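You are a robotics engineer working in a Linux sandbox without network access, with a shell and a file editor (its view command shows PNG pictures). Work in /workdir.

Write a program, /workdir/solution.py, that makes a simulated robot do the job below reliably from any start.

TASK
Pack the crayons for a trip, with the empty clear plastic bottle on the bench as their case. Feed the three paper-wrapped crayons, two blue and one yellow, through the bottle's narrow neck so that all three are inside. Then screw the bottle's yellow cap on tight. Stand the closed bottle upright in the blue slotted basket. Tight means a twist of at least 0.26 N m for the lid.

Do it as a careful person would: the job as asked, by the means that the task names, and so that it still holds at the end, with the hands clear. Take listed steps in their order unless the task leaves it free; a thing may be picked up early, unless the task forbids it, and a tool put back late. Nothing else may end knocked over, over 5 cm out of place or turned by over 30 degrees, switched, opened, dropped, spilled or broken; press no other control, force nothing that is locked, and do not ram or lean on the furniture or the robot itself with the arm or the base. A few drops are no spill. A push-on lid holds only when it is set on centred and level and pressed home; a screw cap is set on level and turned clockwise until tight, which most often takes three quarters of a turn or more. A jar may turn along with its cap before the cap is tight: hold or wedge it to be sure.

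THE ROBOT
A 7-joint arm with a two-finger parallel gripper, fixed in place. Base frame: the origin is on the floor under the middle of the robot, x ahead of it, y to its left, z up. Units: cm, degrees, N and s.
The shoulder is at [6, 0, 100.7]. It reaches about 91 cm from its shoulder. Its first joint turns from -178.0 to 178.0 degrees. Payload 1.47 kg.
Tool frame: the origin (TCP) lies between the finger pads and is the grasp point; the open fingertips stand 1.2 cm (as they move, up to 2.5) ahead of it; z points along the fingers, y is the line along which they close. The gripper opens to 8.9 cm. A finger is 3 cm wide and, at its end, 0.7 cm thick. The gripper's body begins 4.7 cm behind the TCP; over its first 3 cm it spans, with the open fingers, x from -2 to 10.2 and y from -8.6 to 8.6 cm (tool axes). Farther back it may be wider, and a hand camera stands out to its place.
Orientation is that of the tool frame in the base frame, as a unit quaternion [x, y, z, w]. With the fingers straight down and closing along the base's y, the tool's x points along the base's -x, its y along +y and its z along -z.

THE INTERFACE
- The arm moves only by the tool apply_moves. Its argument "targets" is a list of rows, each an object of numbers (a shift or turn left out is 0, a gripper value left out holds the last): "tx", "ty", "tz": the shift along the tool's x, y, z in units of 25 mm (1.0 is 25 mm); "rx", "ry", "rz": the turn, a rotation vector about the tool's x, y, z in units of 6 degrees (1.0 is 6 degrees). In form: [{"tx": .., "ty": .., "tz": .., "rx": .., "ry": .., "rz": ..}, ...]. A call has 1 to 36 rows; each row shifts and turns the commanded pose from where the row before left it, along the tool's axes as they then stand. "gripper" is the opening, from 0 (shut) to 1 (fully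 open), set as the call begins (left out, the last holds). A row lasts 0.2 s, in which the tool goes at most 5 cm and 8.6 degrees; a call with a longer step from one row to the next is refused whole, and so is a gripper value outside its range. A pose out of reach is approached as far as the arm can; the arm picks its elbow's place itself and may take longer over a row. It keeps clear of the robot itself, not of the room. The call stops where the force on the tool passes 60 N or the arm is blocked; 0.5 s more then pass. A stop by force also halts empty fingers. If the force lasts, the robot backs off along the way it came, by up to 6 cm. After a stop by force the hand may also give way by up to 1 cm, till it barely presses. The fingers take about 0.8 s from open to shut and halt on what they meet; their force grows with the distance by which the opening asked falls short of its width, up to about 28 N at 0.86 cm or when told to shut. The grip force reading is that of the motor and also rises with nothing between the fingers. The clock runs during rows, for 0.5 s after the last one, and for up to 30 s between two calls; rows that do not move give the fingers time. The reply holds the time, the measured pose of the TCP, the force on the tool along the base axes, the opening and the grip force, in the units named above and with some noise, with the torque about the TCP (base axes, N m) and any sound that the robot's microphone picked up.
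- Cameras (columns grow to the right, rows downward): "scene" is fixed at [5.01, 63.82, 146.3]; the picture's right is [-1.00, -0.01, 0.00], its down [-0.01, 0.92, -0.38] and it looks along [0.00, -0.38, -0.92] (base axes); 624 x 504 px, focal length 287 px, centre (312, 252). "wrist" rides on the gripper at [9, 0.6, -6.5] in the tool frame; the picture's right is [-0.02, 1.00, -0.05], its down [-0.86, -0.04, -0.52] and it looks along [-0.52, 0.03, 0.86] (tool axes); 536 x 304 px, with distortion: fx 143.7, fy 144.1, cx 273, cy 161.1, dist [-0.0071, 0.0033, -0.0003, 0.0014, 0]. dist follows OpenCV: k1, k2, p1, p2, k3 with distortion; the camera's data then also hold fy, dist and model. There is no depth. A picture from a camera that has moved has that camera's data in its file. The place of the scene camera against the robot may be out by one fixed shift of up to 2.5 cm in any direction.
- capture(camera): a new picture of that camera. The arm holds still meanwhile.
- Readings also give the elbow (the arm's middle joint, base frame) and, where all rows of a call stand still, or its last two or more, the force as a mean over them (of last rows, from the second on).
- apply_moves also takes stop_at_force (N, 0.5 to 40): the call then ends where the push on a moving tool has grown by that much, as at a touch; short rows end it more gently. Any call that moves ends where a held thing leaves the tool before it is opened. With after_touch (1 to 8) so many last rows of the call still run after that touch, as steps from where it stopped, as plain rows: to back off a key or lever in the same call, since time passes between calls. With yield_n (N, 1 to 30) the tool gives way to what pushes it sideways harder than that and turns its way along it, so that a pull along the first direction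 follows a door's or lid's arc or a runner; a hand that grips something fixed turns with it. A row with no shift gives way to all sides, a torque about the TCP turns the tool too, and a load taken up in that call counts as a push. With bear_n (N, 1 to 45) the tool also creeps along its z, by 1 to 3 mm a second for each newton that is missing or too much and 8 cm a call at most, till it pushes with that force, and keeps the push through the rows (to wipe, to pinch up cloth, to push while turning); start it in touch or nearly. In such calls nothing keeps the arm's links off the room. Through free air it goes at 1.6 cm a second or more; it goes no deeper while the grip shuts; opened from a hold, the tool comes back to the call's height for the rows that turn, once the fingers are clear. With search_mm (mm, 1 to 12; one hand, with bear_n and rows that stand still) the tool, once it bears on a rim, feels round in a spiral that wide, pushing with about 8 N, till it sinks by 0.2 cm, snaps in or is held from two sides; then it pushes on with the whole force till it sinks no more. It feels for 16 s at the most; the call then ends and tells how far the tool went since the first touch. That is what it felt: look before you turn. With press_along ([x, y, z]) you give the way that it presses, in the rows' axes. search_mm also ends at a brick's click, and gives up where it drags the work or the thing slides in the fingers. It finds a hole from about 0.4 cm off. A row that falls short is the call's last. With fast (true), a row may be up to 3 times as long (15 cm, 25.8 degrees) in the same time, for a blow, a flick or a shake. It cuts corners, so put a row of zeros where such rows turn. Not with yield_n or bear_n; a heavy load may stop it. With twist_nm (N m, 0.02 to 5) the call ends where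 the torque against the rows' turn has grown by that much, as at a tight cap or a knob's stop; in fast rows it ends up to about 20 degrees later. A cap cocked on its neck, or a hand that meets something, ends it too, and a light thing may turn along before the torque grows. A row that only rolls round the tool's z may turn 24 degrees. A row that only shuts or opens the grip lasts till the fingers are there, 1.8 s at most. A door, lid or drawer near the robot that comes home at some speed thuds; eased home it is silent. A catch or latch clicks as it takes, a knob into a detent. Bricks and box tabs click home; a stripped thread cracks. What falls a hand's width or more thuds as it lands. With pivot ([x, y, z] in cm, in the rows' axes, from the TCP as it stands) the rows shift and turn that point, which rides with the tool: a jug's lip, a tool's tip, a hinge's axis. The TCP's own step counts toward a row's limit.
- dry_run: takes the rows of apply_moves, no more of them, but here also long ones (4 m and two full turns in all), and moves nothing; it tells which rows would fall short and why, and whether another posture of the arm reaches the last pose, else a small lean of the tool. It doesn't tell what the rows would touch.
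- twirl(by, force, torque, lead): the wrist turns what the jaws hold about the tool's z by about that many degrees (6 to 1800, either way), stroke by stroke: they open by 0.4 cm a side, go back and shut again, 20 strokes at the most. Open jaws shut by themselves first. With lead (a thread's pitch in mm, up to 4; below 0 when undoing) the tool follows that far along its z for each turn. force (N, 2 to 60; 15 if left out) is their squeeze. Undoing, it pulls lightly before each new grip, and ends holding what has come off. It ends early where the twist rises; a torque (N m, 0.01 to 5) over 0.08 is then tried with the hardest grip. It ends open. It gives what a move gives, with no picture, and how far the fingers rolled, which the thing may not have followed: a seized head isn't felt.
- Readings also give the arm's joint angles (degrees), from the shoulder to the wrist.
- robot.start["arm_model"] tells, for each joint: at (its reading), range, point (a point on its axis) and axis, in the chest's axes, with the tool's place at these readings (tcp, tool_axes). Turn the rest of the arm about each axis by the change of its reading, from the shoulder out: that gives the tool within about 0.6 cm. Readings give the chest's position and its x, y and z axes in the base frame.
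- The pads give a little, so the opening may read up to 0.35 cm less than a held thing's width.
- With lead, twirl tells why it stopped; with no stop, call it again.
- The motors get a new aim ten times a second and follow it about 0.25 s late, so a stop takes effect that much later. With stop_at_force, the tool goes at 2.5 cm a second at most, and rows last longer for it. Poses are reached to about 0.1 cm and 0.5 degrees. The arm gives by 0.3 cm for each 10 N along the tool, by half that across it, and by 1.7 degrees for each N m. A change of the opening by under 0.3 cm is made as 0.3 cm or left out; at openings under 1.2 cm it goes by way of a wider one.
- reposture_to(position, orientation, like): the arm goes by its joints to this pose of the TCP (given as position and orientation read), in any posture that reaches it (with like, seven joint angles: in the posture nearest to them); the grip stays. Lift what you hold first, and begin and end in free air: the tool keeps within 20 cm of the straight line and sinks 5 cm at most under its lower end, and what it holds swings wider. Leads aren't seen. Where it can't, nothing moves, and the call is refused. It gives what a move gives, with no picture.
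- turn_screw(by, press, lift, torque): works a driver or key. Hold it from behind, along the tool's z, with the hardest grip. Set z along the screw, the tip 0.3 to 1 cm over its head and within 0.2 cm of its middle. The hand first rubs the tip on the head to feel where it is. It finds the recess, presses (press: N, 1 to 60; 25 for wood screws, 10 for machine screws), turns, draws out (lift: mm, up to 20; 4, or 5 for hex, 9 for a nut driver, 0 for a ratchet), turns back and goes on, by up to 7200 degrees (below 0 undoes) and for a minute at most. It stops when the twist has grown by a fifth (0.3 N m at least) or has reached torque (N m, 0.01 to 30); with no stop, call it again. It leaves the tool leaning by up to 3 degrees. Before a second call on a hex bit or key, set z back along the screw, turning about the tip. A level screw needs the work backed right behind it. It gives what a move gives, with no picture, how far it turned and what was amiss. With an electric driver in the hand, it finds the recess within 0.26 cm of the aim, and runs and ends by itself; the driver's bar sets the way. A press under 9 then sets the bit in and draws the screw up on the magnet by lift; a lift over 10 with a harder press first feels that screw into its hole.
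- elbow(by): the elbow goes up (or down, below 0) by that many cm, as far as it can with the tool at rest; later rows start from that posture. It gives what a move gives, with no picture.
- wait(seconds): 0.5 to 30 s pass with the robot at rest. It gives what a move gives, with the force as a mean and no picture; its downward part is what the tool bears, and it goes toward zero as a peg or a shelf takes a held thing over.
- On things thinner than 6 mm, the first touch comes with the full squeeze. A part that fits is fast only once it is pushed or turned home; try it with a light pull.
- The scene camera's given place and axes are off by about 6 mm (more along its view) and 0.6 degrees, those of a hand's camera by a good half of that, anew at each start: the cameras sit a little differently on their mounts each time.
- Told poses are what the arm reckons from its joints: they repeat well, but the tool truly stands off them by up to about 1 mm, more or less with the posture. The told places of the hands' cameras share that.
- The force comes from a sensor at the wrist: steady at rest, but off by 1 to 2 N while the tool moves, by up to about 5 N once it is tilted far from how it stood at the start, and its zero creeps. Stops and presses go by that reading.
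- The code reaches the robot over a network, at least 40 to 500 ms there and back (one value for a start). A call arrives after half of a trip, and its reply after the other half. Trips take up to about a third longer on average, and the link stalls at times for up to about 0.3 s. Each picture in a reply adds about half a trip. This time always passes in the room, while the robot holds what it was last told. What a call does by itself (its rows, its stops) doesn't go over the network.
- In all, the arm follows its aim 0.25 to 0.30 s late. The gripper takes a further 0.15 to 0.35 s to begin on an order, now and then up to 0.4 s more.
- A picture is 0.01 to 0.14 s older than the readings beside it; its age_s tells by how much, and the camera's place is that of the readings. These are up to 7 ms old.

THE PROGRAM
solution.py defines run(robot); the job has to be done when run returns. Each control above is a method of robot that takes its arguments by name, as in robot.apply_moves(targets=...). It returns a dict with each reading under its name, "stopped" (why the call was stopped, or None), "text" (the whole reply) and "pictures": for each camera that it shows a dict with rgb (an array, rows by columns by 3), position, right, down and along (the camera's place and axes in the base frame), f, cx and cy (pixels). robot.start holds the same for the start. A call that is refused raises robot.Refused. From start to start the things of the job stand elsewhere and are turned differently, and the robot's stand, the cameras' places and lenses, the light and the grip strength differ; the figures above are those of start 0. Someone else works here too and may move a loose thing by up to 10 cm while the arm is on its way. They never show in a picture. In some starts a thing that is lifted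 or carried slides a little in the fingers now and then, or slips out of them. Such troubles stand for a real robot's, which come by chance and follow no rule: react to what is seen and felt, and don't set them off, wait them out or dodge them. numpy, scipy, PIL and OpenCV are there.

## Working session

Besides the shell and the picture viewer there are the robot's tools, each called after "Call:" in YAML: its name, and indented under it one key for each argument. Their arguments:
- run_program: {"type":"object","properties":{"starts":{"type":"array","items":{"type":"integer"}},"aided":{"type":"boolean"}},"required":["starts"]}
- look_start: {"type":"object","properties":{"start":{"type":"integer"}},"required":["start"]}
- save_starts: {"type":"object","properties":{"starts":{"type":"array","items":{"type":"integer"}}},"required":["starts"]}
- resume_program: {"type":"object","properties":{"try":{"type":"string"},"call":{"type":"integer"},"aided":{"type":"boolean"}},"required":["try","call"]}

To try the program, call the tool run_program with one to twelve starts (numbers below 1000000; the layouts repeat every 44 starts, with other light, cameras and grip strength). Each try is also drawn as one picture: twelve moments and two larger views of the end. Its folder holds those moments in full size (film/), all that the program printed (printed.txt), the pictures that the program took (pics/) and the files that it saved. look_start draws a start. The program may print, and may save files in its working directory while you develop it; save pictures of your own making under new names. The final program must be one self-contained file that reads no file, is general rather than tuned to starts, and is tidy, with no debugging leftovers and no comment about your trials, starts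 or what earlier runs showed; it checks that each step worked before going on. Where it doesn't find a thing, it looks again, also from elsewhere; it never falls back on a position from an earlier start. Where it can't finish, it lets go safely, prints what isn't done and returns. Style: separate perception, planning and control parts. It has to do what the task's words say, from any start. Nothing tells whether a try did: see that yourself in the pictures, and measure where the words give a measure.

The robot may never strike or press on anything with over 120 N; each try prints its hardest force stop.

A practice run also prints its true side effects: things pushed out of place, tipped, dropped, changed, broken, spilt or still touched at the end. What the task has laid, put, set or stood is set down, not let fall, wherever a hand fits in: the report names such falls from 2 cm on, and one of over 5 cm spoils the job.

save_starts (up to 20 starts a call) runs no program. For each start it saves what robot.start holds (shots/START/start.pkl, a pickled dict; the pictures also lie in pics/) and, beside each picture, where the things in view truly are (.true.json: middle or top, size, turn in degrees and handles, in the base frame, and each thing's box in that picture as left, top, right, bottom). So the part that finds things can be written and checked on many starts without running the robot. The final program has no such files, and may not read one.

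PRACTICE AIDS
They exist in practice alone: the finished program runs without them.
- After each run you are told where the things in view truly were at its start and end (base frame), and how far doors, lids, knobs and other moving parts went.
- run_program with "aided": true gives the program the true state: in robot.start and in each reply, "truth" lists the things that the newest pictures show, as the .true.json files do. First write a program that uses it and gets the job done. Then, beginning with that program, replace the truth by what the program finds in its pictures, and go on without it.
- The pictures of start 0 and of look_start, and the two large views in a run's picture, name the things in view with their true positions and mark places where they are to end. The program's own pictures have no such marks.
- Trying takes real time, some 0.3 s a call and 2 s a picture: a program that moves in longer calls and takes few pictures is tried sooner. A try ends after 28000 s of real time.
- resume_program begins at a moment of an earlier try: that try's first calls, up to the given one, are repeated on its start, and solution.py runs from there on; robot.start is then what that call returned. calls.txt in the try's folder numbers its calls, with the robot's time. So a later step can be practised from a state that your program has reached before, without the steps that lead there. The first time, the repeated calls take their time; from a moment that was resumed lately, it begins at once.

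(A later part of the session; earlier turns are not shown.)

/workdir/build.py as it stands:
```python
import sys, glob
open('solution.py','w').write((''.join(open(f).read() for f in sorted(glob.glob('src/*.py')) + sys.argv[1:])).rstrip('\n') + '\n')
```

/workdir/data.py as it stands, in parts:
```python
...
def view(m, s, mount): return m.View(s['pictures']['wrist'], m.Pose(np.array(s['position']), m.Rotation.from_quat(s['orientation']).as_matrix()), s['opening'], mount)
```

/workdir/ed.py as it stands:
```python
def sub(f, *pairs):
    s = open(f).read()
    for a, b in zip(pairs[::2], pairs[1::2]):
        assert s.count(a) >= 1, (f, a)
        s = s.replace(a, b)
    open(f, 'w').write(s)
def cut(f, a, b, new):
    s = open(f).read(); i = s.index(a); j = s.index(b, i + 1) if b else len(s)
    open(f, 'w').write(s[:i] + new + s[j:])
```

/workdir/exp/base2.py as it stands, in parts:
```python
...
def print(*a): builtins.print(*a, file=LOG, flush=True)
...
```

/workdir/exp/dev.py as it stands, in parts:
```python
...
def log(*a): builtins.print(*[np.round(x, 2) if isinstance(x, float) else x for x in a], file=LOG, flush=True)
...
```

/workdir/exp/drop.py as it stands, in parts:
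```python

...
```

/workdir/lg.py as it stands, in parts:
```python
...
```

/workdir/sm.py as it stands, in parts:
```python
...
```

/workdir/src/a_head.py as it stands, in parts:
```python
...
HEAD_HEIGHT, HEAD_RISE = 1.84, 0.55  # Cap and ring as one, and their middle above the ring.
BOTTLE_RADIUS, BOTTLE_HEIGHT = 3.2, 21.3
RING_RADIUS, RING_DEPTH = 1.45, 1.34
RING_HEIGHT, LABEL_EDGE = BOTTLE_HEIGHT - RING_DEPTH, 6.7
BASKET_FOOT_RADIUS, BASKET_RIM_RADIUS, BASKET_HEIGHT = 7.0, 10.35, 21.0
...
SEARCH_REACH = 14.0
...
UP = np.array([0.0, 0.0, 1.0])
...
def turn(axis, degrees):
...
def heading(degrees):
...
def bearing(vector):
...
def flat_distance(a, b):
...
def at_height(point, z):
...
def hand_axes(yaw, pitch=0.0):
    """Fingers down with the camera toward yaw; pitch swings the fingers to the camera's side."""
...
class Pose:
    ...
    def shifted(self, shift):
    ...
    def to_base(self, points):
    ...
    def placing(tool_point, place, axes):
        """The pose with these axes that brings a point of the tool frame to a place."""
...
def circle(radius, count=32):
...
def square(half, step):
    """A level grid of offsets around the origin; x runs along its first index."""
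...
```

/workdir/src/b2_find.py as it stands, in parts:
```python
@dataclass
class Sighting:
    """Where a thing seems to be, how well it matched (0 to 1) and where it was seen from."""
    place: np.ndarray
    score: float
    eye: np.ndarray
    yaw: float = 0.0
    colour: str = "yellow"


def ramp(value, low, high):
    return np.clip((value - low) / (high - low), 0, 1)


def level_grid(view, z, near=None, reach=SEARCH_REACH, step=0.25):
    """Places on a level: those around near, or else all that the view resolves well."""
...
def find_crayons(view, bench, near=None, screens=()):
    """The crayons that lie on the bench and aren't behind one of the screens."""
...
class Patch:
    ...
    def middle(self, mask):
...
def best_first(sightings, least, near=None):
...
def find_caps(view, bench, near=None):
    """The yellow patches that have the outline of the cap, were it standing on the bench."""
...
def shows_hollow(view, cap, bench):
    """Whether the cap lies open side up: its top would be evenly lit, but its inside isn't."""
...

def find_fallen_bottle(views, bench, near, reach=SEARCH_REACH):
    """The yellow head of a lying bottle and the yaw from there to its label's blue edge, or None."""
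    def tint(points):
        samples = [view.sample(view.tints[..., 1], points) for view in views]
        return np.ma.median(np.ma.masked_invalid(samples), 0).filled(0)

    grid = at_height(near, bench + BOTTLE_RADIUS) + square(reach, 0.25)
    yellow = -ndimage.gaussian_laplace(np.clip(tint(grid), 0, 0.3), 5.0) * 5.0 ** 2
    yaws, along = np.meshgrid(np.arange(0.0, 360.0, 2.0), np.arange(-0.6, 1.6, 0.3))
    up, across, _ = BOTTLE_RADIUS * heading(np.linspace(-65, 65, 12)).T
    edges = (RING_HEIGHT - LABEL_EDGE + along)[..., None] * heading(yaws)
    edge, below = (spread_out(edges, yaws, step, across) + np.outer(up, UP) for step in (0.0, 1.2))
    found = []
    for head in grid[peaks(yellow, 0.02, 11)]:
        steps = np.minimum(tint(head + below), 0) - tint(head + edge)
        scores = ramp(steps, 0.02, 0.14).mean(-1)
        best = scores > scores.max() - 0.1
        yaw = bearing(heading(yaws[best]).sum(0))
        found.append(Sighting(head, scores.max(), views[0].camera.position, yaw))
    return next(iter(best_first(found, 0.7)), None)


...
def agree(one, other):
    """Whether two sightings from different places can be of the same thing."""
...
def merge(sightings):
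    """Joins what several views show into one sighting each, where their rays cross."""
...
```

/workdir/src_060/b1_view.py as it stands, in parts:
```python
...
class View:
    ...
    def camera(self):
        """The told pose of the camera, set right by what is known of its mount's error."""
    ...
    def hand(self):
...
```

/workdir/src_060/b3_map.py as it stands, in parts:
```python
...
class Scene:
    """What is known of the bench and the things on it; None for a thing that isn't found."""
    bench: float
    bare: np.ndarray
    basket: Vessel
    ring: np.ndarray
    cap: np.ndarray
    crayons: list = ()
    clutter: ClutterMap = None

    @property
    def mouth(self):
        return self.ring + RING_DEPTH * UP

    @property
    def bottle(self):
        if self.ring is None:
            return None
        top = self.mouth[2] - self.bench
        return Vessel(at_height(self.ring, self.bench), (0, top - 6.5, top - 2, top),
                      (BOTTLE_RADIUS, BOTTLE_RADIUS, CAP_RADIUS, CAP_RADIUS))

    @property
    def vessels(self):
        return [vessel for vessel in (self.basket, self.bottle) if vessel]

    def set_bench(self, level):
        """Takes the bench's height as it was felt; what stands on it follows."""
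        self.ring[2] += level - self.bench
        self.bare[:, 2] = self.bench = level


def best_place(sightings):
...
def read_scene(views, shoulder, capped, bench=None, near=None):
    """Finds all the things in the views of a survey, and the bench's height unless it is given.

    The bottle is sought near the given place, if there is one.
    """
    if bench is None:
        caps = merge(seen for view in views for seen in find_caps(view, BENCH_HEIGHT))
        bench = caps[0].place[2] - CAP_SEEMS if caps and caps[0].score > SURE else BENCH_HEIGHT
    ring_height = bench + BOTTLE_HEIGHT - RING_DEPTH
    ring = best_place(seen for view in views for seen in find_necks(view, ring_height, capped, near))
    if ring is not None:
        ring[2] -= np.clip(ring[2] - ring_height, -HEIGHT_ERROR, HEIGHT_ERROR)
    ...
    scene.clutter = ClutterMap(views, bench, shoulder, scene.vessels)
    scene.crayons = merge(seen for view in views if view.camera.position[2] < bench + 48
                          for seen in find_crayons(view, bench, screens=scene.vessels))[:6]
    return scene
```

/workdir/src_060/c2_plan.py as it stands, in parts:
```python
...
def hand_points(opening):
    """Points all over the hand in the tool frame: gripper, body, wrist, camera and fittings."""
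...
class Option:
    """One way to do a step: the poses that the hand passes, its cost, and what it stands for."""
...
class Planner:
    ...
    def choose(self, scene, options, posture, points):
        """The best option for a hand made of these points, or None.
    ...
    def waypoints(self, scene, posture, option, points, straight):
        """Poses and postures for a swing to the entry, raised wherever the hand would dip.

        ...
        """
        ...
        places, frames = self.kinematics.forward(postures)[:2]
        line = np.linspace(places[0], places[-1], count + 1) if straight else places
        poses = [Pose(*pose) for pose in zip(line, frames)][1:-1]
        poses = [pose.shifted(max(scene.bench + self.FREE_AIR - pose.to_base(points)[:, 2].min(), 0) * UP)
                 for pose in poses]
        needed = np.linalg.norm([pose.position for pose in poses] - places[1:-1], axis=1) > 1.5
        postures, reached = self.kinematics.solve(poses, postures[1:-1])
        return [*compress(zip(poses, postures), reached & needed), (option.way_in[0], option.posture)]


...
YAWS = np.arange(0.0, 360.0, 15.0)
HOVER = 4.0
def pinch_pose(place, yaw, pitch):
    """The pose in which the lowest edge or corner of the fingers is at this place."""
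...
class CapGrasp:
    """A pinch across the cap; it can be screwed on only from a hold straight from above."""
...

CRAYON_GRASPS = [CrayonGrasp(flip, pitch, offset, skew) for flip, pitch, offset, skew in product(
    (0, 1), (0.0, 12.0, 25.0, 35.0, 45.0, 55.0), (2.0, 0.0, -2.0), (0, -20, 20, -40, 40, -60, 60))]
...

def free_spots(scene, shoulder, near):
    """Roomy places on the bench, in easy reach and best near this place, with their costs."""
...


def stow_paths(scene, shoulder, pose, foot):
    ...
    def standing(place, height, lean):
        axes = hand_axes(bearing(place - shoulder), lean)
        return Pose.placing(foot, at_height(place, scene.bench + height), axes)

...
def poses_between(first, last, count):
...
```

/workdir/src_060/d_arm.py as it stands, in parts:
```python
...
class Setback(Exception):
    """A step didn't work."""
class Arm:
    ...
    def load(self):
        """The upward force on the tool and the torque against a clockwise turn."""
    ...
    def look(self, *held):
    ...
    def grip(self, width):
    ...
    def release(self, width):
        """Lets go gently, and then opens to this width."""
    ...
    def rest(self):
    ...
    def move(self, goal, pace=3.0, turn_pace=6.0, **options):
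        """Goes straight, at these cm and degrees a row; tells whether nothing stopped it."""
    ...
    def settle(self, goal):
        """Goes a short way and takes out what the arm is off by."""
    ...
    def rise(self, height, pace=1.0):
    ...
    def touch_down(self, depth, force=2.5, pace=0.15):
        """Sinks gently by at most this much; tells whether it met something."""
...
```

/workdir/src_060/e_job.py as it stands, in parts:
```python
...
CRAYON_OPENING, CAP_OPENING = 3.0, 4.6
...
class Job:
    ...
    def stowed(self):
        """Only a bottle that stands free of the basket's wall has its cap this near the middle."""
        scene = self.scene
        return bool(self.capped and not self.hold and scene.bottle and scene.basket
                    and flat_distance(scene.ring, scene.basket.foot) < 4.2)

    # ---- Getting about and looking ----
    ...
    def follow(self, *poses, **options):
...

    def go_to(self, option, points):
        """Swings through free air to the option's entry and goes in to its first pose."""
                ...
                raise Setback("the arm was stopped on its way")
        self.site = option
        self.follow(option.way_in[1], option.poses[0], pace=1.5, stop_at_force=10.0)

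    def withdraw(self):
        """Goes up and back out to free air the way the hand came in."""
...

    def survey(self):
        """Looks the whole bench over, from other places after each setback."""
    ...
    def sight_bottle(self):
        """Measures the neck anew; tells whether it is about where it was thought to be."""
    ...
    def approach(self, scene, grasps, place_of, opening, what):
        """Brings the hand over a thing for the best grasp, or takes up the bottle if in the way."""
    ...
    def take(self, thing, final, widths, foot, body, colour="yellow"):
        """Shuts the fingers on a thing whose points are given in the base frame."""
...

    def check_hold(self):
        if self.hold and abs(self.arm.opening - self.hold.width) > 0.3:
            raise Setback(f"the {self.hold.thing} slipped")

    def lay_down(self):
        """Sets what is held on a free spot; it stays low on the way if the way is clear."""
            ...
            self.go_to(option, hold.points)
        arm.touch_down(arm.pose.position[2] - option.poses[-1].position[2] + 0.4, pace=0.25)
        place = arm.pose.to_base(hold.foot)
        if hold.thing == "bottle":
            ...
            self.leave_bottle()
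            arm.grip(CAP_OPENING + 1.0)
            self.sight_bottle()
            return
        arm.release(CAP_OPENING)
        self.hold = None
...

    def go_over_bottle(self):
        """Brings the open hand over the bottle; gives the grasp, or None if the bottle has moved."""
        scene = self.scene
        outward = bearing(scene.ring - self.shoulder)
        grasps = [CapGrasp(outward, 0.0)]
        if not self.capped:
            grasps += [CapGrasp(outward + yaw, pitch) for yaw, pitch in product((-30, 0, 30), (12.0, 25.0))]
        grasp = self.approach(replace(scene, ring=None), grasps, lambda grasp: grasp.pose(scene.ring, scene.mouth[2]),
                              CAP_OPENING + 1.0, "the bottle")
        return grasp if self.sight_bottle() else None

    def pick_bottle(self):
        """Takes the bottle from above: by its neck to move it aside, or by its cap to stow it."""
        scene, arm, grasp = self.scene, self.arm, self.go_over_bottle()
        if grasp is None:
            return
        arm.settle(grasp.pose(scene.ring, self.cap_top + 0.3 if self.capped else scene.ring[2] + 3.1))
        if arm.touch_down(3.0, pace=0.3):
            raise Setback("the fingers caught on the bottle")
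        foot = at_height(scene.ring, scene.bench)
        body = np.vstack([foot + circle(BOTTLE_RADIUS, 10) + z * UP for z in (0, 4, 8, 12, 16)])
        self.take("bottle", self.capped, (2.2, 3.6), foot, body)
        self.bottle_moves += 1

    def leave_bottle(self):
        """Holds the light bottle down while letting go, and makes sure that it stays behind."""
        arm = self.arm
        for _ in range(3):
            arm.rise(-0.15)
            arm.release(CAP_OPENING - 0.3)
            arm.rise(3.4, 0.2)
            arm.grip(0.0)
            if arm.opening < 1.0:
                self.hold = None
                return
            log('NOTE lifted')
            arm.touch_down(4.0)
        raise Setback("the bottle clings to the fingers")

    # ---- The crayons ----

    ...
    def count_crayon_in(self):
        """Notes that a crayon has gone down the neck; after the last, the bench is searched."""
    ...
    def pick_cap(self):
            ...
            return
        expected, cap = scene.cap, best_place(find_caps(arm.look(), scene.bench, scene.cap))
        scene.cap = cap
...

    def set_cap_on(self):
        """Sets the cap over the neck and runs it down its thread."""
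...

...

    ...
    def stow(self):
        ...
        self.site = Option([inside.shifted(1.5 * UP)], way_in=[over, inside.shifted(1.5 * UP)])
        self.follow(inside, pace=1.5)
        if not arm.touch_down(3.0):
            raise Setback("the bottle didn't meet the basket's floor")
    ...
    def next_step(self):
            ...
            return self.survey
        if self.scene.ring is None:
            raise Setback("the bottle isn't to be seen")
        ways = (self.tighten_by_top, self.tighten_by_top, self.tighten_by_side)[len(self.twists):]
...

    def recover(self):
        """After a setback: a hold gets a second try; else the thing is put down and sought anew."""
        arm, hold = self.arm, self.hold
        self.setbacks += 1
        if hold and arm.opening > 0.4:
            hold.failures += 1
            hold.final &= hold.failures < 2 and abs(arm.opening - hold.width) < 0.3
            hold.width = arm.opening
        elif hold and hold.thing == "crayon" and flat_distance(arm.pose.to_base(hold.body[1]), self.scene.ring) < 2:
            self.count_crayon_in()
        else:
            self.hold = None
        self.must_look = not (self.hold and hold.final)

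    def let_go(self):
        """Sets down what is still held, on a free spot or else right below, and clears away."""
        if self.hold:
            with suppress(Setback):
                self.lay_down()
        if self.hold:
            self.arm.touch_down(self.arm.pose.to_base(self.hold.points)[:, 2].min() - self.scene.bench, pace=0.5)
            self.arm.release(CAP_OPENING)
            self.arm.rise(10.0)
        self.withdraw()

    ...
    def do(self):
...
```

```bash
cd /workdir && python3 - <<'E'
from ed import *
sub('src/b2_find.py', "best_first(found, 0.7)), None)", "best_first(found, 0.75)), None)")
sub('src/b3_map.py', "    clutter: ClutterMap = None\n", "    clutter: ClutterMap = None\n    fallen_bottle: Sighting = None\n",
 "    ring_height = bench + BOTTLE_HEIGHT - RING_DEPTH\n", "    ring_height = bench + RING_HEIGHT\n",
"""    scene.crayons = merge(seen for view in views if view.camera.position[2] < bench + 48
                          for seen in find_crayons(view, bench, screens=scene.vessels))[:6]
""", """    close = [view for view in views if view.camera.position[2] < bench + 48]
    scene.crayons = merge(seen for view in close
                          for seen in find_crayons(view, bench, screens=scene.vessels))[:6]
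    if ring is None and near is not None:
        scene.fallen_bottle = find_fallen_bottle(close, bench, near, 45.0)
""")
sub('src/c2_plan.py', """        line = np.linspace(places[0], places[-1], count + 1) if straight else places
        poses = [Pose(*pose) for pose in zip(line, frames)][1:-1]
""", """        line = np.linspace(places[0], places[-1], count + 1)
        poses = [Pose(*pose) for pose in zip(line if straight else places, frames)][1:-1]
""", """places[1:-1], axis=1) > 1.5
""", """places[1:-1], axis=1) > 1.5
        needed |= np.linalg.norm(line - places, axis=1)[1:-1] > 15
""", '''CRAYON_GRASPS = [''', '''@dataclass
class HeadGrasp:
    """A pinch on the head of a lying bottle, with the fingers leaning toward its foot."""
    pitch: float

    @property
    def cost(self):
        return abs(self.pitch - 50) / 15

    def pose(self, head):
        return Pose.placing([0, 0, 1.2], head.place, hand_axes(head.yaw, self.pitch))


HEAD_GRASPS = [HeadGrasp(pitch) for pitch in (0.0, 15.0, 30.0, 45.0, 60.0)]
CRAYON_GRASPS = [''', '''def free_spots(''', '''def cap_rolls(cap, bench):
    """Ways to turn the cap over on its spot: onto its edge, and from a second pinch on over."""
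    options = []
    for yaw in YAWS:
        stops = [pinch_pose(at_height(cap + ahead * heading(yaw), bench + 0.1), yaw, pitch)
                 for ahead, pitch in ((0.0, 60), (2.1, -30), (-0.7, 60), (1.2, -30))]
        swing = [pose.shifted(2.0 * UP) for pose in poses_between(*stops[:2], 5)]
        options.append(Option([*swing, stops[1]], label=stops))
    return options


def free_spots(''',
'''        axes = hand_axes(bearing(place - shoulder), lean)
''', '''        axes = hand_axes(bearing(place - shoulder), lean - np.degrees(np.arctan2(foot[0], foot[2])))
''')
J='src/e_job.py'
cut(J, '''    def go_to(self''', '''    def withdraw''', '''    def swing_to(self, option, points, straight):
        """Swings through free air to the option's entry; tells whether the arm found a way."""
        arm, arrived = self.arm, False
        for waypoint in self.planner.waypoints(self.scene, arm.posture, option, points, straight):
            arrived = arm.swing(*waypoint)
            if arm.stopped:
                raise Setback("the arm was stopped on its way")
        return arrived

    def go_to(self, option, points):
        """Goes out to free air, across, and in to the option's first pose."""
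        self.withdraw()
        self.check_hold()
        if not any(self.swing_to(option, points, straight) for straight in (bool(self.hold), False)):
            raise Setback("the arm found no way across")
        self.site = option
        self.follow(option.way_in[1], option.poses[0], pace=1.5, stop_at_force=10.0)

''')
sub(J, '''    def check_hold(self):
        if self.hold and abs(self.arm.opening - self.hold.width) > 0.3:
''', '''    @property
    def slipped(self):
        return bool(self.hold) and abs(self.arm.opening - self.hold.width) > 0.3

    def check_hold(self):
        if self.slipped:
''', '''            self.site = option
            self.follow(option.poses[0], pace=1.0, turn_pace=5.0)
''', '''            if not self.slipped:
                self.site = option
                self.follow(option.poses[0], pace=1.0, turn_pace=5.0)
''', '''        arm.touch_down(arm.pose.position[2] - option.poses[-1].position[2] + 0.4, pace=0.25)
''', '''        self.lower_to_bench()
''', '''    def lay_down(self):''', '''    def lower_to_bench(self):
        lowest = self.arm.pose.to_base(self.hold.points)[:, 2].min()
        self.arm.touch_down(lowest - self.scene.bench + 0.3, pace=0.25)

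    def lay_down(self):''', '''            arm.grip(CAP_OPENING + 1.0)
            self.sight_bottle()
''', '''            arm.grip(CAP_OPENING + 1.0)
            if not self.must_look:
                self.sight_bottle()
''', '''            self.arm.touch_down(self.arm.pose.to_base(self.hold.points)[:, 2].min() - self.scene.bench, pace=0.5)
''', '''            self.lower_to_bench()
''')
cut(J, '''    def go_over_bottle''', '''    def leave_bottle''', '''    def go_over_bottle(self):
        """Brings the open hand over the bottle; gives the grasp, or None if the bottle has moved."""
        scene = self.scene
        outward, around = bearing(scene.ring - self.shoulder), replace(scene, ring=None)
        grasps = [CapGrasp(outward, 0.0)]
        if not self.capped:
            grasps += [CapGrasp(outward + yaw, pitch) for yaw, pitch in product((-30, 0, 30), (12.0, 25.0))]
        if scene.bottle_leans:
            inward, around.basket = bearing(scene.basket.foot - scene.ring), None
            grasps = [CapGrasp(inward + yaw, pitch) for yaw, pitch in product((0, 180), (0.0, -12.0, 12.0))]
        grasp = self.approach(around, grasps, lambda grasp: grasp.pose(scene.ring, scene.mouth[2]),
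                              CAP_OPENING + 1.0, "the bottle")
        return grasp if self.sight_bottle() else None

    def pick_bottle(self):
        """Takes the bottle from above: by its neck to move it aside, or by its cap to stow it."""
        scene, grasp = self.scene, self.go_over_bottle()
        if grasp is None:
            return
        lie = Pose(scene.ring, hand_axes(0.0))
        if scene.bottle_leans:
            inward = bearing(scene.basket.foot - scene.ring)
            lie = Pose(scene.ring + 0.7 * heading(inward), hand_axes(inward, 22.0))
        self.take_bottle(grasp.pose(lie.position, scene.ring[2] - 1.0), lie, self.capped)
        self.bottle_moves += 1

    def pick_fallen_bottle(self):
        """Takes a lying bottle by its head, so that it stands when it is laid down."""
        scene, arm, expected = self.scene, self.arm, self.scene.fallen_bottle
        grasp = self.approach(scene, HEAD_GRASPS, lambda grasp: grasp.pose(expected), CAP_OPENING + 1.0, "the bottle")
        head = find_fallen_bottle([arm.look()], scene.bench, expected.place)
        log('NOTE fallen', expected, head, grasp)
        if head is None or not agree(head, expected):
            raise Setback("the bottle isn't where it lay")
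        scene.ring, self.must_look = at_height(head.place, scene.bench + RING_HEIGHT), True
        ring = head.place + self.capped * HEAD_RISE * heading(head.yaw)
        self.take_bottle(grasp.pose(head), Pose(ring, hand_axes(head.yaw, 90.0)), False)
        self.hold.axes = self.hold.axes @ turn("y", -90.0)

    def take_bottle(self, pose, lie, final):
        """Sinks to the pose and grips the bottle; lie is at its ring, with z toward its foot."""
        self.arm.settle(pose.shifted(3.5 * UP))
        if self.arm.touch_down(3.5, pace=0.3):
            raise Setback("the fingers caught on the bottle")
        foot = (self.scene.ring[2] - self.scene.bench) * UP
        body = np.vstack([foot + circle(BOTTLE_RADIUS, 10) - z * UP for z in (0, 4, 8, 12, 16)])
        self.take("bottle", final, (2.2, 3.6), lie.to_base(foot), lie.to_base(body))

''')
sub(J, '''        """Only a bottle that stands free of the basket's wall has its cap this near the middle."""
        scene = self.scene
        return bool(self.capped and not self.hold and scene.bottle and scene.basket
                    and flat_distance(scene.ring, scene.basket.foot) < 4.2)
''', '''        return (self.capped and not self.hold and self.scene.bottle_in_basket
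                and not self.scene.bottle_leans)
''')
sub('src/b3_map.py', '''    def set_bench''', '''    @property
    def bottle_in_basket(self):
        return bool(self.bottle and self.basket
                    and flat_distance(self.ring, self.basket.foot) < BASKET_RIM_RADIUS + 1)

    @property
    def bottle_leans(self):
        """A bottle that stands free of the basket's wall has its neck near the middle."""
        return self.bottle_in_basket and flat_distance(self.ring, self.basket.foot) > 4.2

    def set_bench''')
cut(J, '''        expected, cap = scene.cap, best_place''', '''    def set_cap_on''', '''        view, expected = arm.look(), scene.cap
        scene.cap = cap = best_place(find_caps(view, scene.bench, expected))
        log('CAP', cap)
        if cap is None or flat_distance(cap, expected) > 1.5:
            log('NOTE cap moved', expected, cap)
            return
        upturned = shows_hollow(view, cap, scene.bench)
        if upturned and self.turn_cap_over():
            return
        arm.settle(grasp.pose(cap, scene.bench + 1.6))
        arm.touch_down(1.6, pace=0.3)
        foot = at_height(cap, scene.bench)
        self.take("cap", grasp.final and not upturned, (2.8, 3.6), foot, [foot])
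        scene.cap = None

    def turn_cap_over(self):
        """Turns the cap over where it lies; tells whether there is room for that."""
        scene, arm, points = self.scene, self.arm, hand_points(CAP_OPENING)
        option = self.planner.choose(replace(scene, cap=None), cap_rolls(scene.cap, scene.bench), arm.posture, points)
        log('NOTE upturned', option and option.cost)
        if option is None or option.cost > 20:
            return False
        self.go_to(option, points)
        for stop, holding in zip(option.label, (False, True, False, True)):
            self.follow(stop.shifted(2.0 * UP), pace=1.0, turn_pace=4.0)
            arm.settle(stop.shifted(1.6 * UP))
            arm.touch_down(1.6, pace=0.3)
            if holding:
                arm.release(CAP_OPENING)
            else:
                arm.grip(0.0)
            arm.look()  # debug
            arm.rise(2.0, 0.3)
        return True

''')
cut(J, '''    def recover''', '''    def let_go''', '''    def recover(self):
        """After a setback: a hold gets a second try; else the thing is put down and sought anew."""
        arm, hold = self.arm, self.hold
        self.setbacks += 1
        if hold and arm.opening > 0.4:
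            hold.failures += 1
            hold.final &= hold.failures < 2 and not self.slipped
            hold.width = arm.opening
        elif hold:
            self.note_loss()
            arm.rise(HOVER, 0.3)
        self.must_look = not (self.hold and hold.final)

    def note_loss(self):
        """A crayon that slid out in the neck is packed; a lost bottle is sought under the hand."""
        scene, pose, hold = self.scene, self.arm.pose, self.hold
        if hold.thing == "crayon" and flat_distance(pose.to_base(hold.body[1]), scene.ring) < 2:
            self.count_crayon_in()
        elif hold.thing == "bottle":
            scene.ring = at_height(pose.position, scene.ring[2])
        self.hold = None

''')
E
cat > exp/capped.py <<'E'

def _run(robot):
    job = Job(robot); job.unpacked = []; arm = job.arm
    here = arm.pose.position.copy(); job.survey()
    B = [t for s in SPY.shots for t in s['truth'] if t['name'] == 'waste basket'][0]; bench = B['foot_top_z'][0]
    job.scene.bench = bench; job.scene.ring = at_height(here, bench + RING_HEIGHT); job.must_look = True
    if CAPPED: job.cap_top = bench + 21.65; job.twists = [0.46]
    job.do()
MOST_SETBACKS = 4
E
echo "CAPPED = True" > exp/c1.py; echo "CAPPED = False" > exp/c0.py; python3 build.py exp/dev.py exp/capped.py exp/c1.py
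```

```text
(no output)
```

Call:
resume_program:
  try: "062_start1012"
  call: 329
  aided: true

```text
start 1012: the program ran to its end; ended at 749 s after 239 calls; force stops 0; side effects: bottle tipped; bottle was dropped, not set down; picture: runs/064_start1012/film.png
truly, at the start (base frame, cm): crayon middle [16.7, 66.3, 76.3], turned 179.0 degrees; bottle top [31.7, 35.3, 76.3], turned -170.0 degrees; crayon middle [7.4, 58.5, 76.3], turned -131.0 degrees; crayon middle [21.2, 41.7, 76.3], turned 116.0 degrees; water bottle middle [31.7, 35.3, 86.6], turned -170.0 degrees; waste basket middle [55.1, 45.0, 86.5], turned 50.0 degrees; lid middle [41.7, 39.6, 76.6], turned 31.0 degrees
truly, at the end (base frame, cm): crayon middle [10.5, 53.8, 77.2], turned 134.0 degrees; bottle top [18.2, 45.9, 79.1], turned -134.0 degrees; crayon middle [12.5, 52.5, 76.7], turned 135.0 degrees; crayon middle [12.0, 51.3, 76.7], turned 135.0 degrees; water bottle middle [11.0, 53.2, 79.0], turned -134.0 degrees
Giving up: the bottle isn't to be seen.
Not done: the closed bottle isn't seen to stand in the basket.
```

```bash
cd /workdir; python3 sm.py 064; python3 lg.py 064_start1012 . 60 170 | head -48
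```

```text
== 064_start1012 END [] True 0.46 False 5 ['3'] travel []
   0 SETBACK the bottle isn't to be seen | None
== 064_start1012 19
INSIDE 3
SCENE 78.46 [54.86 44.87] ring None cap [ 3.74 60.23 79.27] [(-4.4, 54.2, 320, 'b', 0.57), (63.0, 44.8, 92, 'y', 0.54), (23.2, 4.2, 304, 'y', 0.54), (-17.5, 59.3, 19, 'y'
SCENE 75.9 [55.04 45.02] ring None cap None [(25.8, 30.3, 138, 'y', 0.58), (21.1, -0.3, 124, 'y', 0.57), (-4.8, 55.3, 320, 'b', 0.56), (72.3, 10.0, 50, 'b', 0.55)]
SETBACK the bottle isn't to be seen | None
 79 shot 38 look
SCENE 75.9 [55.1 45.02] ring None cap None [(10.9, 50.6, 152, 'b', 0.63), (25.5, 29.4, 319, 'b', 0.59), (84.0, 32.9, 78, 'y', 0.57), (58.6, 14.2, 228, 'y', 0.56)]
SETBACK the bottle isn't to be seen | None
119 shot 58 look
SCENE 75.9 [55.01 45.06] ring None cap None [(39.5, 77.8, 138, 'y', 0.67), (71.6, 29.9, 231, 'y', 0.55), (62.9, 19.6, 228, 'y', 0.55), (54.9, -13.5, 104, 'y', 0.55)]
SETBACK the bottle isn't to be seen | None
159 shot 78 look
SCENE 75.9 [55.12 45.09] ring None cap None [(-4.6, 55.2, 320, 'b', 0.58), (11.9, 23.1, 182, 'y', 0.56), (55.3, -21.0, 104, 'y', 0.56), (51.2, -24.4, 98, 'y', 0.54)]
SETBACK the bottle isn't to be seen | None
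199 shot 98 look
SCENE 75.9 [55.09 45.05] ring None cap None [(14.0, 46.5, 141, 'b', 0.58), (85.1, 35.2, 258, 'b', 0.58), (51.6, -20.3, 92, 'y', 0.56), (25.7, 28.8, 139, 'b', 0.55)]
SETBACK the bottle isn't to be seen | None
239 shot 118 look
END [] True 0.46 False 5
cpu 27.77
```

```bash
cd /workdir && python3 - <<'E'
from ed import *
J='src/e_job.py'
sub(J, '''        if self.scene.ring is None:
''', '''        if self.scene.fallen_bottle:
            return self.pick_fallen_bottle
        if self.scene.ring is None:
''', "        self.follow(inside, pace=1.5)\n", "        self.follow(inside, pace=1.5, stop_at_force=6.0)\n")
E
sed -i 's/MOST_SETBACKS = 4/MOST_SETBACKS = 2/' exp/capped.py; python3 build.py exp/dev.py exp/capped.py exp/c1.py
```

```text
(no output)
```

Call:
resume_program:
  try: "062_start1012"
  call: 329
  aided: true

```text
start 1012: the program ran to its end; ended at 730 s after 183 calls; force stops 0; side effects: bottle tipped; bottle was dropped, not set down; picture: runs/065_start1012/film.png
truly, at the start (base frame, cm): crayon middle [16.7, 66.3, 76.3], turned 179.0 degrees; bottle top [31.7, 35.3, 76.3], turned -170.0 degrees; crayon middle [7.4, 58.5, 76.3], turned -131.0 degrees; crayon middle [21.2, 41.7, 76.3], turned 116.0 degrees; water bottle middle [31.7, 35.3, 86.6], turned -170.0 degrees; waste basket middle [55.1, 45.0, 86.5], turned 50.0 degrees; lid middle [41.7, 39.6, 76.6], turned 31.0 degrees
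truly, at the end (base frame, cm): crayon middle [10.5, 53.8, 77.2], turned 134.0 degrees; bottle top [18.2, 45.9, 79.1], turned -134.0 degrees; crayon middle [12.5, 52.5, 76.7], turned 135.0 degrees; crayon middle [12.0, 51.3, 76.7], turned 135.0 degrees; water bottle middle [11.0, 53.2, 79.0], turned -134.0 degrees; lid middle [3.7, 60.5, 79.0], turned -135.0 degrees; green basket's bag middle [19.3, 87.8, 89.8]; green basket's bag drawstring middle [19.4, 88.6, 90.1]; waste basket middle [19.5, 87.7, 86.5], turned 49.0 degrees
Giving up: the bottle isn't where it lay.
Not done: the closed bottle isn't seen to stand in the basket.
```

```bash
cd /workdir && python3 sm.py 065; python3 lg.py 065_start1012 . 70 150 | grep -v SCENE | head -56
```

```text
== 065_start1012 END [] True 0.46 False 3 ['3'] travel []
   85 NOTE fallen Sighting(place=array([ 3.76, 60.44, 79.1 ]), score=np.float32(0.8962428), eye=array([ 46.9 , -10.42, 117.51]), yaw=-45
   85 SETBACK the bottle isn't where it lay | None
   133 NOTE fallen Sighting(place=array([ 3.51, 60.44, 79.1 ]), score=np.float32(0.97305346), eye=array([ 50.64,  -5.26, 117.51]), yaw=-4
   133 SETBACK the bottle isn't where it lay | None
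   181 NOTE fallen Sighting(place=array([ 3.51, 60.44, 79.1 ]), score=np.float32(0.9611614), eye=array([ 47.88, -16.82, 117.52]), yaw=-45
   181 SETBACK the bottle isn't where it lay | None
== 065_start1012 41
INSIDE 3
PLAN the bottle HeadGrasp(pitch=15.0) 4.12
 79 582.1 pick_fallen_bottle>approach>grip [ 66.88 -11.83 108. ] F [ 0.3 -0.1 0.2] Mz 0.02 op 5.59
 80 583.6 go_to><genexpr>>swing_to>swing [ 64.85 16.14 109.02] F [ 0.5 0.1 -0.2] Mz 0.0 op 5.59 q[14 10 1 90 -2 59 36]
 81 586.0 go_to><genexpr>>swing_to>swing [ 50.62 38.84 108.77] F [0.8 0.2 0.1] Mz 0.0 op 5.59 q[42 15 0 80 -4 75 70]
 82 587.5 go_to><genexpr>>swing_to>swing [ 28.36 51.91 108.31] F [ 0.2 0.3 -0.3] Mz -0.01 op 5.59 q[ 69 19 0 72 -7 89 105]
 83 589.8 go_to><genexpr>>swing_to>swing [ 3.78 53.44 108.41] F [0.4 0.1 0. ] Mz 0.01 op 5.59 q[ 97 24 0 64 -9 103 140]
 84 600.5 follow><genexpr> [ 3.58 60.68 84.28] F [0.3 0.2 0. ] Mz -0.01 op 5.59
 85 shot 38 pick_fallen_bottle>look HELD lid [-1.17 0.04 5.15] tilt 90
NOTE fallen Sighting(place=([ 3.76, 60.44, 79.1 ]), score=0.8962428, eye=([ 46.9 , -10.42, 117.51]), yaw=-45.33336342205959, colour='yellow') None Hea
SETBACK the bottle isn't where it lay | None
 86 shot 39 look HELD lid [-1.17 0.04 5.15] tilt 90
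PLAN the bottle HeadGrasp(pitch=15.0) 4.45
127 645.9 pick_fallen_bottle>approach>grip [ 70.69 -5.6 107.98] F [0.4 0. 0. ] Mz 0.02 op 5.59
128 648.3 go_to><genexpr>>swing_to>swing [ 65.02 21.95 109.04] F [0.6 0.7 0. ] Mz 0.0 op 5.59 q[17 15 1 83 4 62 21]
129 650.0 go_to><genexpr>>swing_to>swing [ 48.56 42.74 108.67] F [ 0.6 0.1 -0.3] Mz 0.01 op 5.59 q[44 18 0 75 0 76 60]
130 651.6 go_to><genexpr>>swing_to>swing [ 26.34 53.2 108.26] F [0.1 0.2 0. ] Mz 0.0 op 5.59 q[ 70 21 0 69 -5 90 100]
131 653.3 go_to><genexpr>>swing_to>swing [ 3.59 53.33 108.49] F [0.6 0.2 0.1] Mz -0.01 op 5.59 q[ 97 23 0 64 -9 102 140]
132 664.8 follow><genexpr> [ 3.34 60.63 84.28] F [1.1 0.3 0.2] Mz -0.03 op 5.59
133 shot 59 pick_fallen_bottle>look HELD lid [-1.02 -0.16 5.19] tilt 90
NOTE fallen Sighting(place=([ 3.51, 60.44, 79.1 ]), score=0.97305346, eye=([ 50.64, -5.26, 117.51]), yaw=-44.66663657794044, colour='yellow') None Hea
SETBACK the bottle isn't where it lay | None
134 shot 60 look HELD lid [-1.02 -0.16 5.19] tilt 90
PLAN the bottle HeadGrasp(pitch=15.0) 4.2
175 708.6 pick_fallen_bottle>approach>grip [ 68.16 -19.01 107.98] F [0.5 0. 0.3] Mz -0.02 op 5.59
176 710.0 go_to><genexpr>>swing_to>swing [ 68.11 11.27 108.9 ] F [ 0.3 -0.1 0.4] Mz 0.02 op 5.59 q[13 15 0 84 -9 61 49]
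177 711.5 go_to><genexpr>>swing_to>swing [ 53.9 36.92 108.7 ] F [ 0.7 -0.4 0. ] Mz 0.01 op 5.59 q[41 18 0 76 -9 76 79]
178 713.7 go_to><genexpr>>swing_to>swing [ 30.31 51.8 108.42] F [0.7 0. 0.1] Mz -0.01 op 5.59 q[ 69 21 0 69 -9 90 109]
179 715.3 go_to><genexpr>>swing_to>swing [ 3.66 53.39 108.44] F [ 0.8 -0.2 0.5] Mz -0.02 op 5.59 q[ 97 24 0 64 -9 103 140]
180 726.8 follow><genexpr> [ 3.3 60.62 84.29] F [0.7 0. 0.3] Mz -0.01 op 5.59
181 shot 80 pick_fallen_bottle>look HELD lid [-1.01 -0.2 5.21] tilt 90
NOTE fallen Sighting(place=([ 3.51, 60.44, 79.1 ]), score=0.9611614, eye=([ 47.88, -16.82, 117.52]), yaw=-45.000000000000014, colour='yellow') None He
SETBACK the bottle isn't where it lay | None
182 shot 81 look HELD lid [-1.01 -0.2 5.21] tilt 90
183 729.5 let_go>withdraw [ 3.64 53.39 108.42] F [ 0.9 -0.2 0. ] Mz -0.02 op 5.59
END [] True 0.46 False 3
cpu 18.35
```

```bash
cd /workdir && python3 - <<'E'
from ed import *
J='src/e_job.py'
cut(J, '''        scene, arm, expected = self.scene, self.arm, self.scene.fallen_bottle''', '''        scene.ring, self.must_look = at''', '''        scene, head = self.scene, self.scene.fallen_bottle
        grasp = self.approach(scene, HEAD_GRASPS, lambda grasp: grasp.pose(head), CAP_OPENING + 1.0, "the bottle")
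        log('NOTE fallen', head.place, head.yaw, grasp)
''')
sub('src/b2_find.py', "near, reach=SEARCH_REACH):\n    \"\"\"The yellow head", "near):\n    \"\"\"The yellow head", "square(reach, 0.25)", "square(45.0, 0.25)")
sub('src/b3_map.py', "near, 45.0)", "near)")
E
python3 build.py exp/dev.py exp/capped.py exp/c1.py
```

```text
(no output)
```

Call:
resume_program:
  try: "062_start1012"
  call: 329
  aided: true

```text
start 1012: the program ran to its end; ended at 725 s after 163 calls; force stops 0; side effects: none; picture: runs/066_start1012/film.png
truly, at the start (base frame, cm): crayon middle [16.7, 66.3, 76.3], turned 179.0 degrees; bottle top [31.7, 35.3, 76.3], turned -170.0 degrees; crayon middle [7.4, 58.5, 76.3], turned -131.0 degrees; crayon middle [21.2, 41.7, 76.3], turned 116.0 degrees; water bottle middle [31.7, 35.3, 86.6], turned -170.0 degrees; waste basket middle [55.1, 45.0, 86.5], turned 50.0 degrees; lid middle [41.7, 39.6, 76.6], turned 31.0 degrees
truly, at the end (base frame, cm): crayon middle [55.1, 44.6, 80.9], turned -76.0 degrees; bottle top [55.3, 45.1, 76.7], turned 127.0 degrees; crayon middle [54.1, 45.6, 80.9], turned -116.0 degrees; crayon middle [54.3, 44.7, 80.9], turned -73.0 degrees; water bottle middle [55.3, 45.1, 87.0], turned 127.0 degrees; blue waste basket top [55.1, 45.0, 76.3], turned 50.0 degrees; lid middle [55.3, 45.1, 97.3], turned 160.0 degrees; waste basket middle [55.1, 45.0, 86.5], turned 50.0 degrees; paper ball middle [48.3, 60.6, 78.1], turned 22.0 degrees; paper ball middle [73.4, 38.8, 78.1], turned 9.0 degrees; orange peel middle [75.5, 50.7, 76.5], turned 128.0 degrees; paper ball middle [68.2, 64.0, 78.4], turned 46.0 degrees; kitchen roll middle [83.7, 62.6, 88.3], turned 79.0 degrees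; orange peel middle [49.4, 71.6, 76.6], turned 37.0 degrees; paper cup middle [60.2, 76.5, 81.5], turned 66.0 degrees; outer folded bag strip middle [36.3, 73.5, 77.1], its own corners [[24.8, 69.3, 76.0], [33.9, 61.5, 76.0], [40.9, 69.7, 76.0], [31.8, 77.5, 76.0]], 37% lying open
Done; the cap took a twist of at least 0.46 N m.
```

```bash
cd /workdir && python3 sm.py 066; python3 lg.py 066_start1012 . 70 130 | grep -v SCENE | sed -n 8,34p; cat > bt.py <<'E'
"""bt.py RUN: true bottle poses through a run"""
import sys; from data import *
for r in sorted(glob.glob('runs/'+sys.argv[1]+'*')):
    last=None; out=[]
    for s in load(r):
        for t in s.get('truth') or []:
            if t['name']=='water bottle' and (t['centre'],t['tilt'])!=last: last=t['centre'],t['tilt']; out.append('%d:%s/%d'%(s['n'],*last))
    print(r[5:],*out)
E
python3 bt.py 066
```

```text
== 066_start1012 END [] True 0.46 True 0 ['3'] travel 1
   84 NOTE fallen [ 3.51 60.44 79.1 ] -44.67 HeadGrasp(pitch=15.0)
 83 592.6 go_to><genexpr>>swing_to>swing [ 3.71 53.42 108.45] F [0.2 0.2 0.2] Mz 0.0 op 5.59 q[ 96 24 0 64 -9 103 140]
 84 604.1 follow><genexpr> [ 3.27 60.67 84.28] F [ 0.1 -0.1 0.1] Mz 0.0 op 5.59
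NOTE fallen [ 3.51 60.44 79.1 ] -44.67 HeadGrasp(pitch=15.0)
 85 604.9 take_bottle>settle [ 3.28 60.66 83.75] F [ 0.3 -0.3 -0.3] Mz 0.0 op 5.59
 86 605.8 take_bottle>settle [ 3.28 60.65 83.8 ] F [ 0.4 0. -0.2] Mz -0.01 op 5.59
 87 608.8 take_bottle>touch_down [ 3.27 60.66 80.27] F [ 0.6 -0.2 0. ] Mz -0.01 op 5.59
 88 610.3 pick_fallen_bottle>take_bottle>take>grip [ 3.26 60.69 80.3 ] F [ 0.3 0. -0.1] Mz 0.0 op 3.12
 89 shot 38 pick_fallen_bottle>take_bottle>take>look HELD lid [0.03 0.04 1.35] tilt 90
LOW (3.3142947819947115, ([25.97, 42.11, 97.66]))
 90 617.9 follow><genexpr> [ 3.19 60.75 97.63] F [ 0.3 0.4 -0.6] Mz -0.02 op 3.12
 91 624.5 follow><genexpr> [25.99 42.27 97.68] F [ 0.1 0. -0.2] Mz -0.05 op 3.12
 92 625.8 lower_to_bench>touch_down [25.98 42.29 97.42] F [0.5 0.3 0.6] Mz 0.0 op 3.12 stopped in row 4: force
 93 626.6 leave_bottle>rise [26. 42.29 97.42] F [0.6 0.2 2.7] Mz 0.0 op 3.12
 94 628.1 lay_down>leave_bottle>release>grip [25.92 42.28 97.27] F [0.5 0.1 0.2] Mz -0.02 op 3.53
 95 629.3 lay_down>leave_bottle>release>grip [25.92 42.28 97.27] F [0.6 0.2 0.4] Mz 0.01 op 4.32
 96 633.4 leave_bottle>rise [ 25.91 42.27 100.63] F [0.6 0.3 0.2] Mz 0.01 op 4.32
 97 635.0 lay_down>leave_bottle>grip [ 25.91 42.27 100.61] F [0.5 0.4 0.3] Mz 0.02 op 0.0
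 98 636.9 lay_down>grip [ 25.91 42.27 100.61] F [0.5 0.5 0.1] Mz 0.03 op 5.64
PLAN the bottle CapGrasp(yaw=65.99767820494603, pitch=0.0) 0.19
139 679.4 pick_bottle>go_over_bottle>approach>grip [ 66.89 -11.87 107.99] F [0.6 0.2 0.4] Mz 0.0 op 5.59
140 681.7 go_to><genexpr>>swing_to>swing [ 25.18 43.41 108.14] F [0.4 0.2 0.2] Mz -0.01 op 5.59 q[29 0 36 98 0 82 0]
141 684.0 follow><genexpr> [ 25.29 43.35 103.92] F [0.7 0.3 0.2] Mz -0.01 op 5.59
142 shot 58 pick_bottle>go_over_bottle>sight_bottle>look REL 34
RING [25.28 43.26 95.86] 0.94 0.11
143 685.4 take_bottle>settle [ 25.3 43.25 101.06] F [0.6 0.3 0.1] Mz -0.01 op 5.59
144 686.2 take_bottle>settle [ 25.31 43.24 101.07] F [0.8 0.2 0.2] Mz -0.01 op 5.59
145 689.3 take_bottle>touch_down [25.26 43.3 97.56] F [0.5 0.2 0.2] Mz -0.02 op 5.59
066_start1012 3:[11.0, 53.2, 79.0]/90 89:[11.0, 53.2, 79.1]/90 102:[25.4, 43.4, 86.6]/0 147:[25.3, 43.4, 86.6]/0 151:[53.3, 43.4, 110.3]/14 154:[55.3, 45.1, 87.0]/0
```

```bash
cd /workdir && cat > exp/faults.py <<'E'

class Faulty(Dropper):
    upturned = False
    def turn_cap_over(self):
        self.drops['cap'] = 0
        return super().turn_cap_over()
    def topple(self, key):
        if self.drops[key] <= 0: return
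        self.drops[key] -= 1
        arm, scene = self.arm, self.scene; rng = np.random.default_rng(int(arm.reading['time'] * 10))
        yaws = rng.permutation(YAWS)
        def room(y):
            return min(max([0, *scene.bare[flat_distance(scene.bare, scene.ring + d * heading(y)) < 1, 3]]) for d in (14, 20))
        y = max(yaws, key=lambda y: min(room(y), 4))
        arm.rise(2.0)
        foot = arm.aim.to_base(self.hold.foot)
        arm.move(Pose.placing(self.hold.foot, foot, Rotation.from_rotvec(24 * heading(y + 90), degrees=True).as_matrix() @ arm.aim.axes), 1.0, 3.0)
        arm.grip(8.0); arm.rise(4); arm.rest(); arm.grip(0); arm.look(); self.site = None
        log('NOTE toppled', [(t['centre'], t['tilt']) for t in SPY.truth if t['name'] == 'water bottle'])
        raise Setback('injected')
    def stow(self): self.topple('capped'); super().stow()
    def pick_cap(self):
        if self.drops['open'] > 0:
            self.pick_bottle()
            if self.hold: self.topple('open')
            return
        super().pick_cap()
    def follow(self, *poses, **o):
        if o.get('stop_at_force') == 6.0 and self.drops['basket'] > 0:
            self.drops['basket'] -= 1; arm = self.arm
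            arm.grip(6.0); arm.rest(); arm.grip(0); arm.look(); self.site = None
            log('NOTE into basket', [(t['centre'], t['tilt']) for t in SPY.truth if t['name'] == 'water bottle'], self.scene.basket.foot)
            raise Setback('injected')
        super().follow(*poses, **o)
MOST_SETBACKS = 9
def _run(robot):
    job = Faulty(robot); k = int(robot.start['pictures']['wrist']['f'] * 1000) % 3
    job.drops = {'cap': 3, 'bottle': 0, 'open': k == 0, 'capped': k > 0, 'basket': 1}
    job.do()
E
python3 build.py exp/dev.py exp/drop.py exp/faults.py
```

```text
(no output)
```

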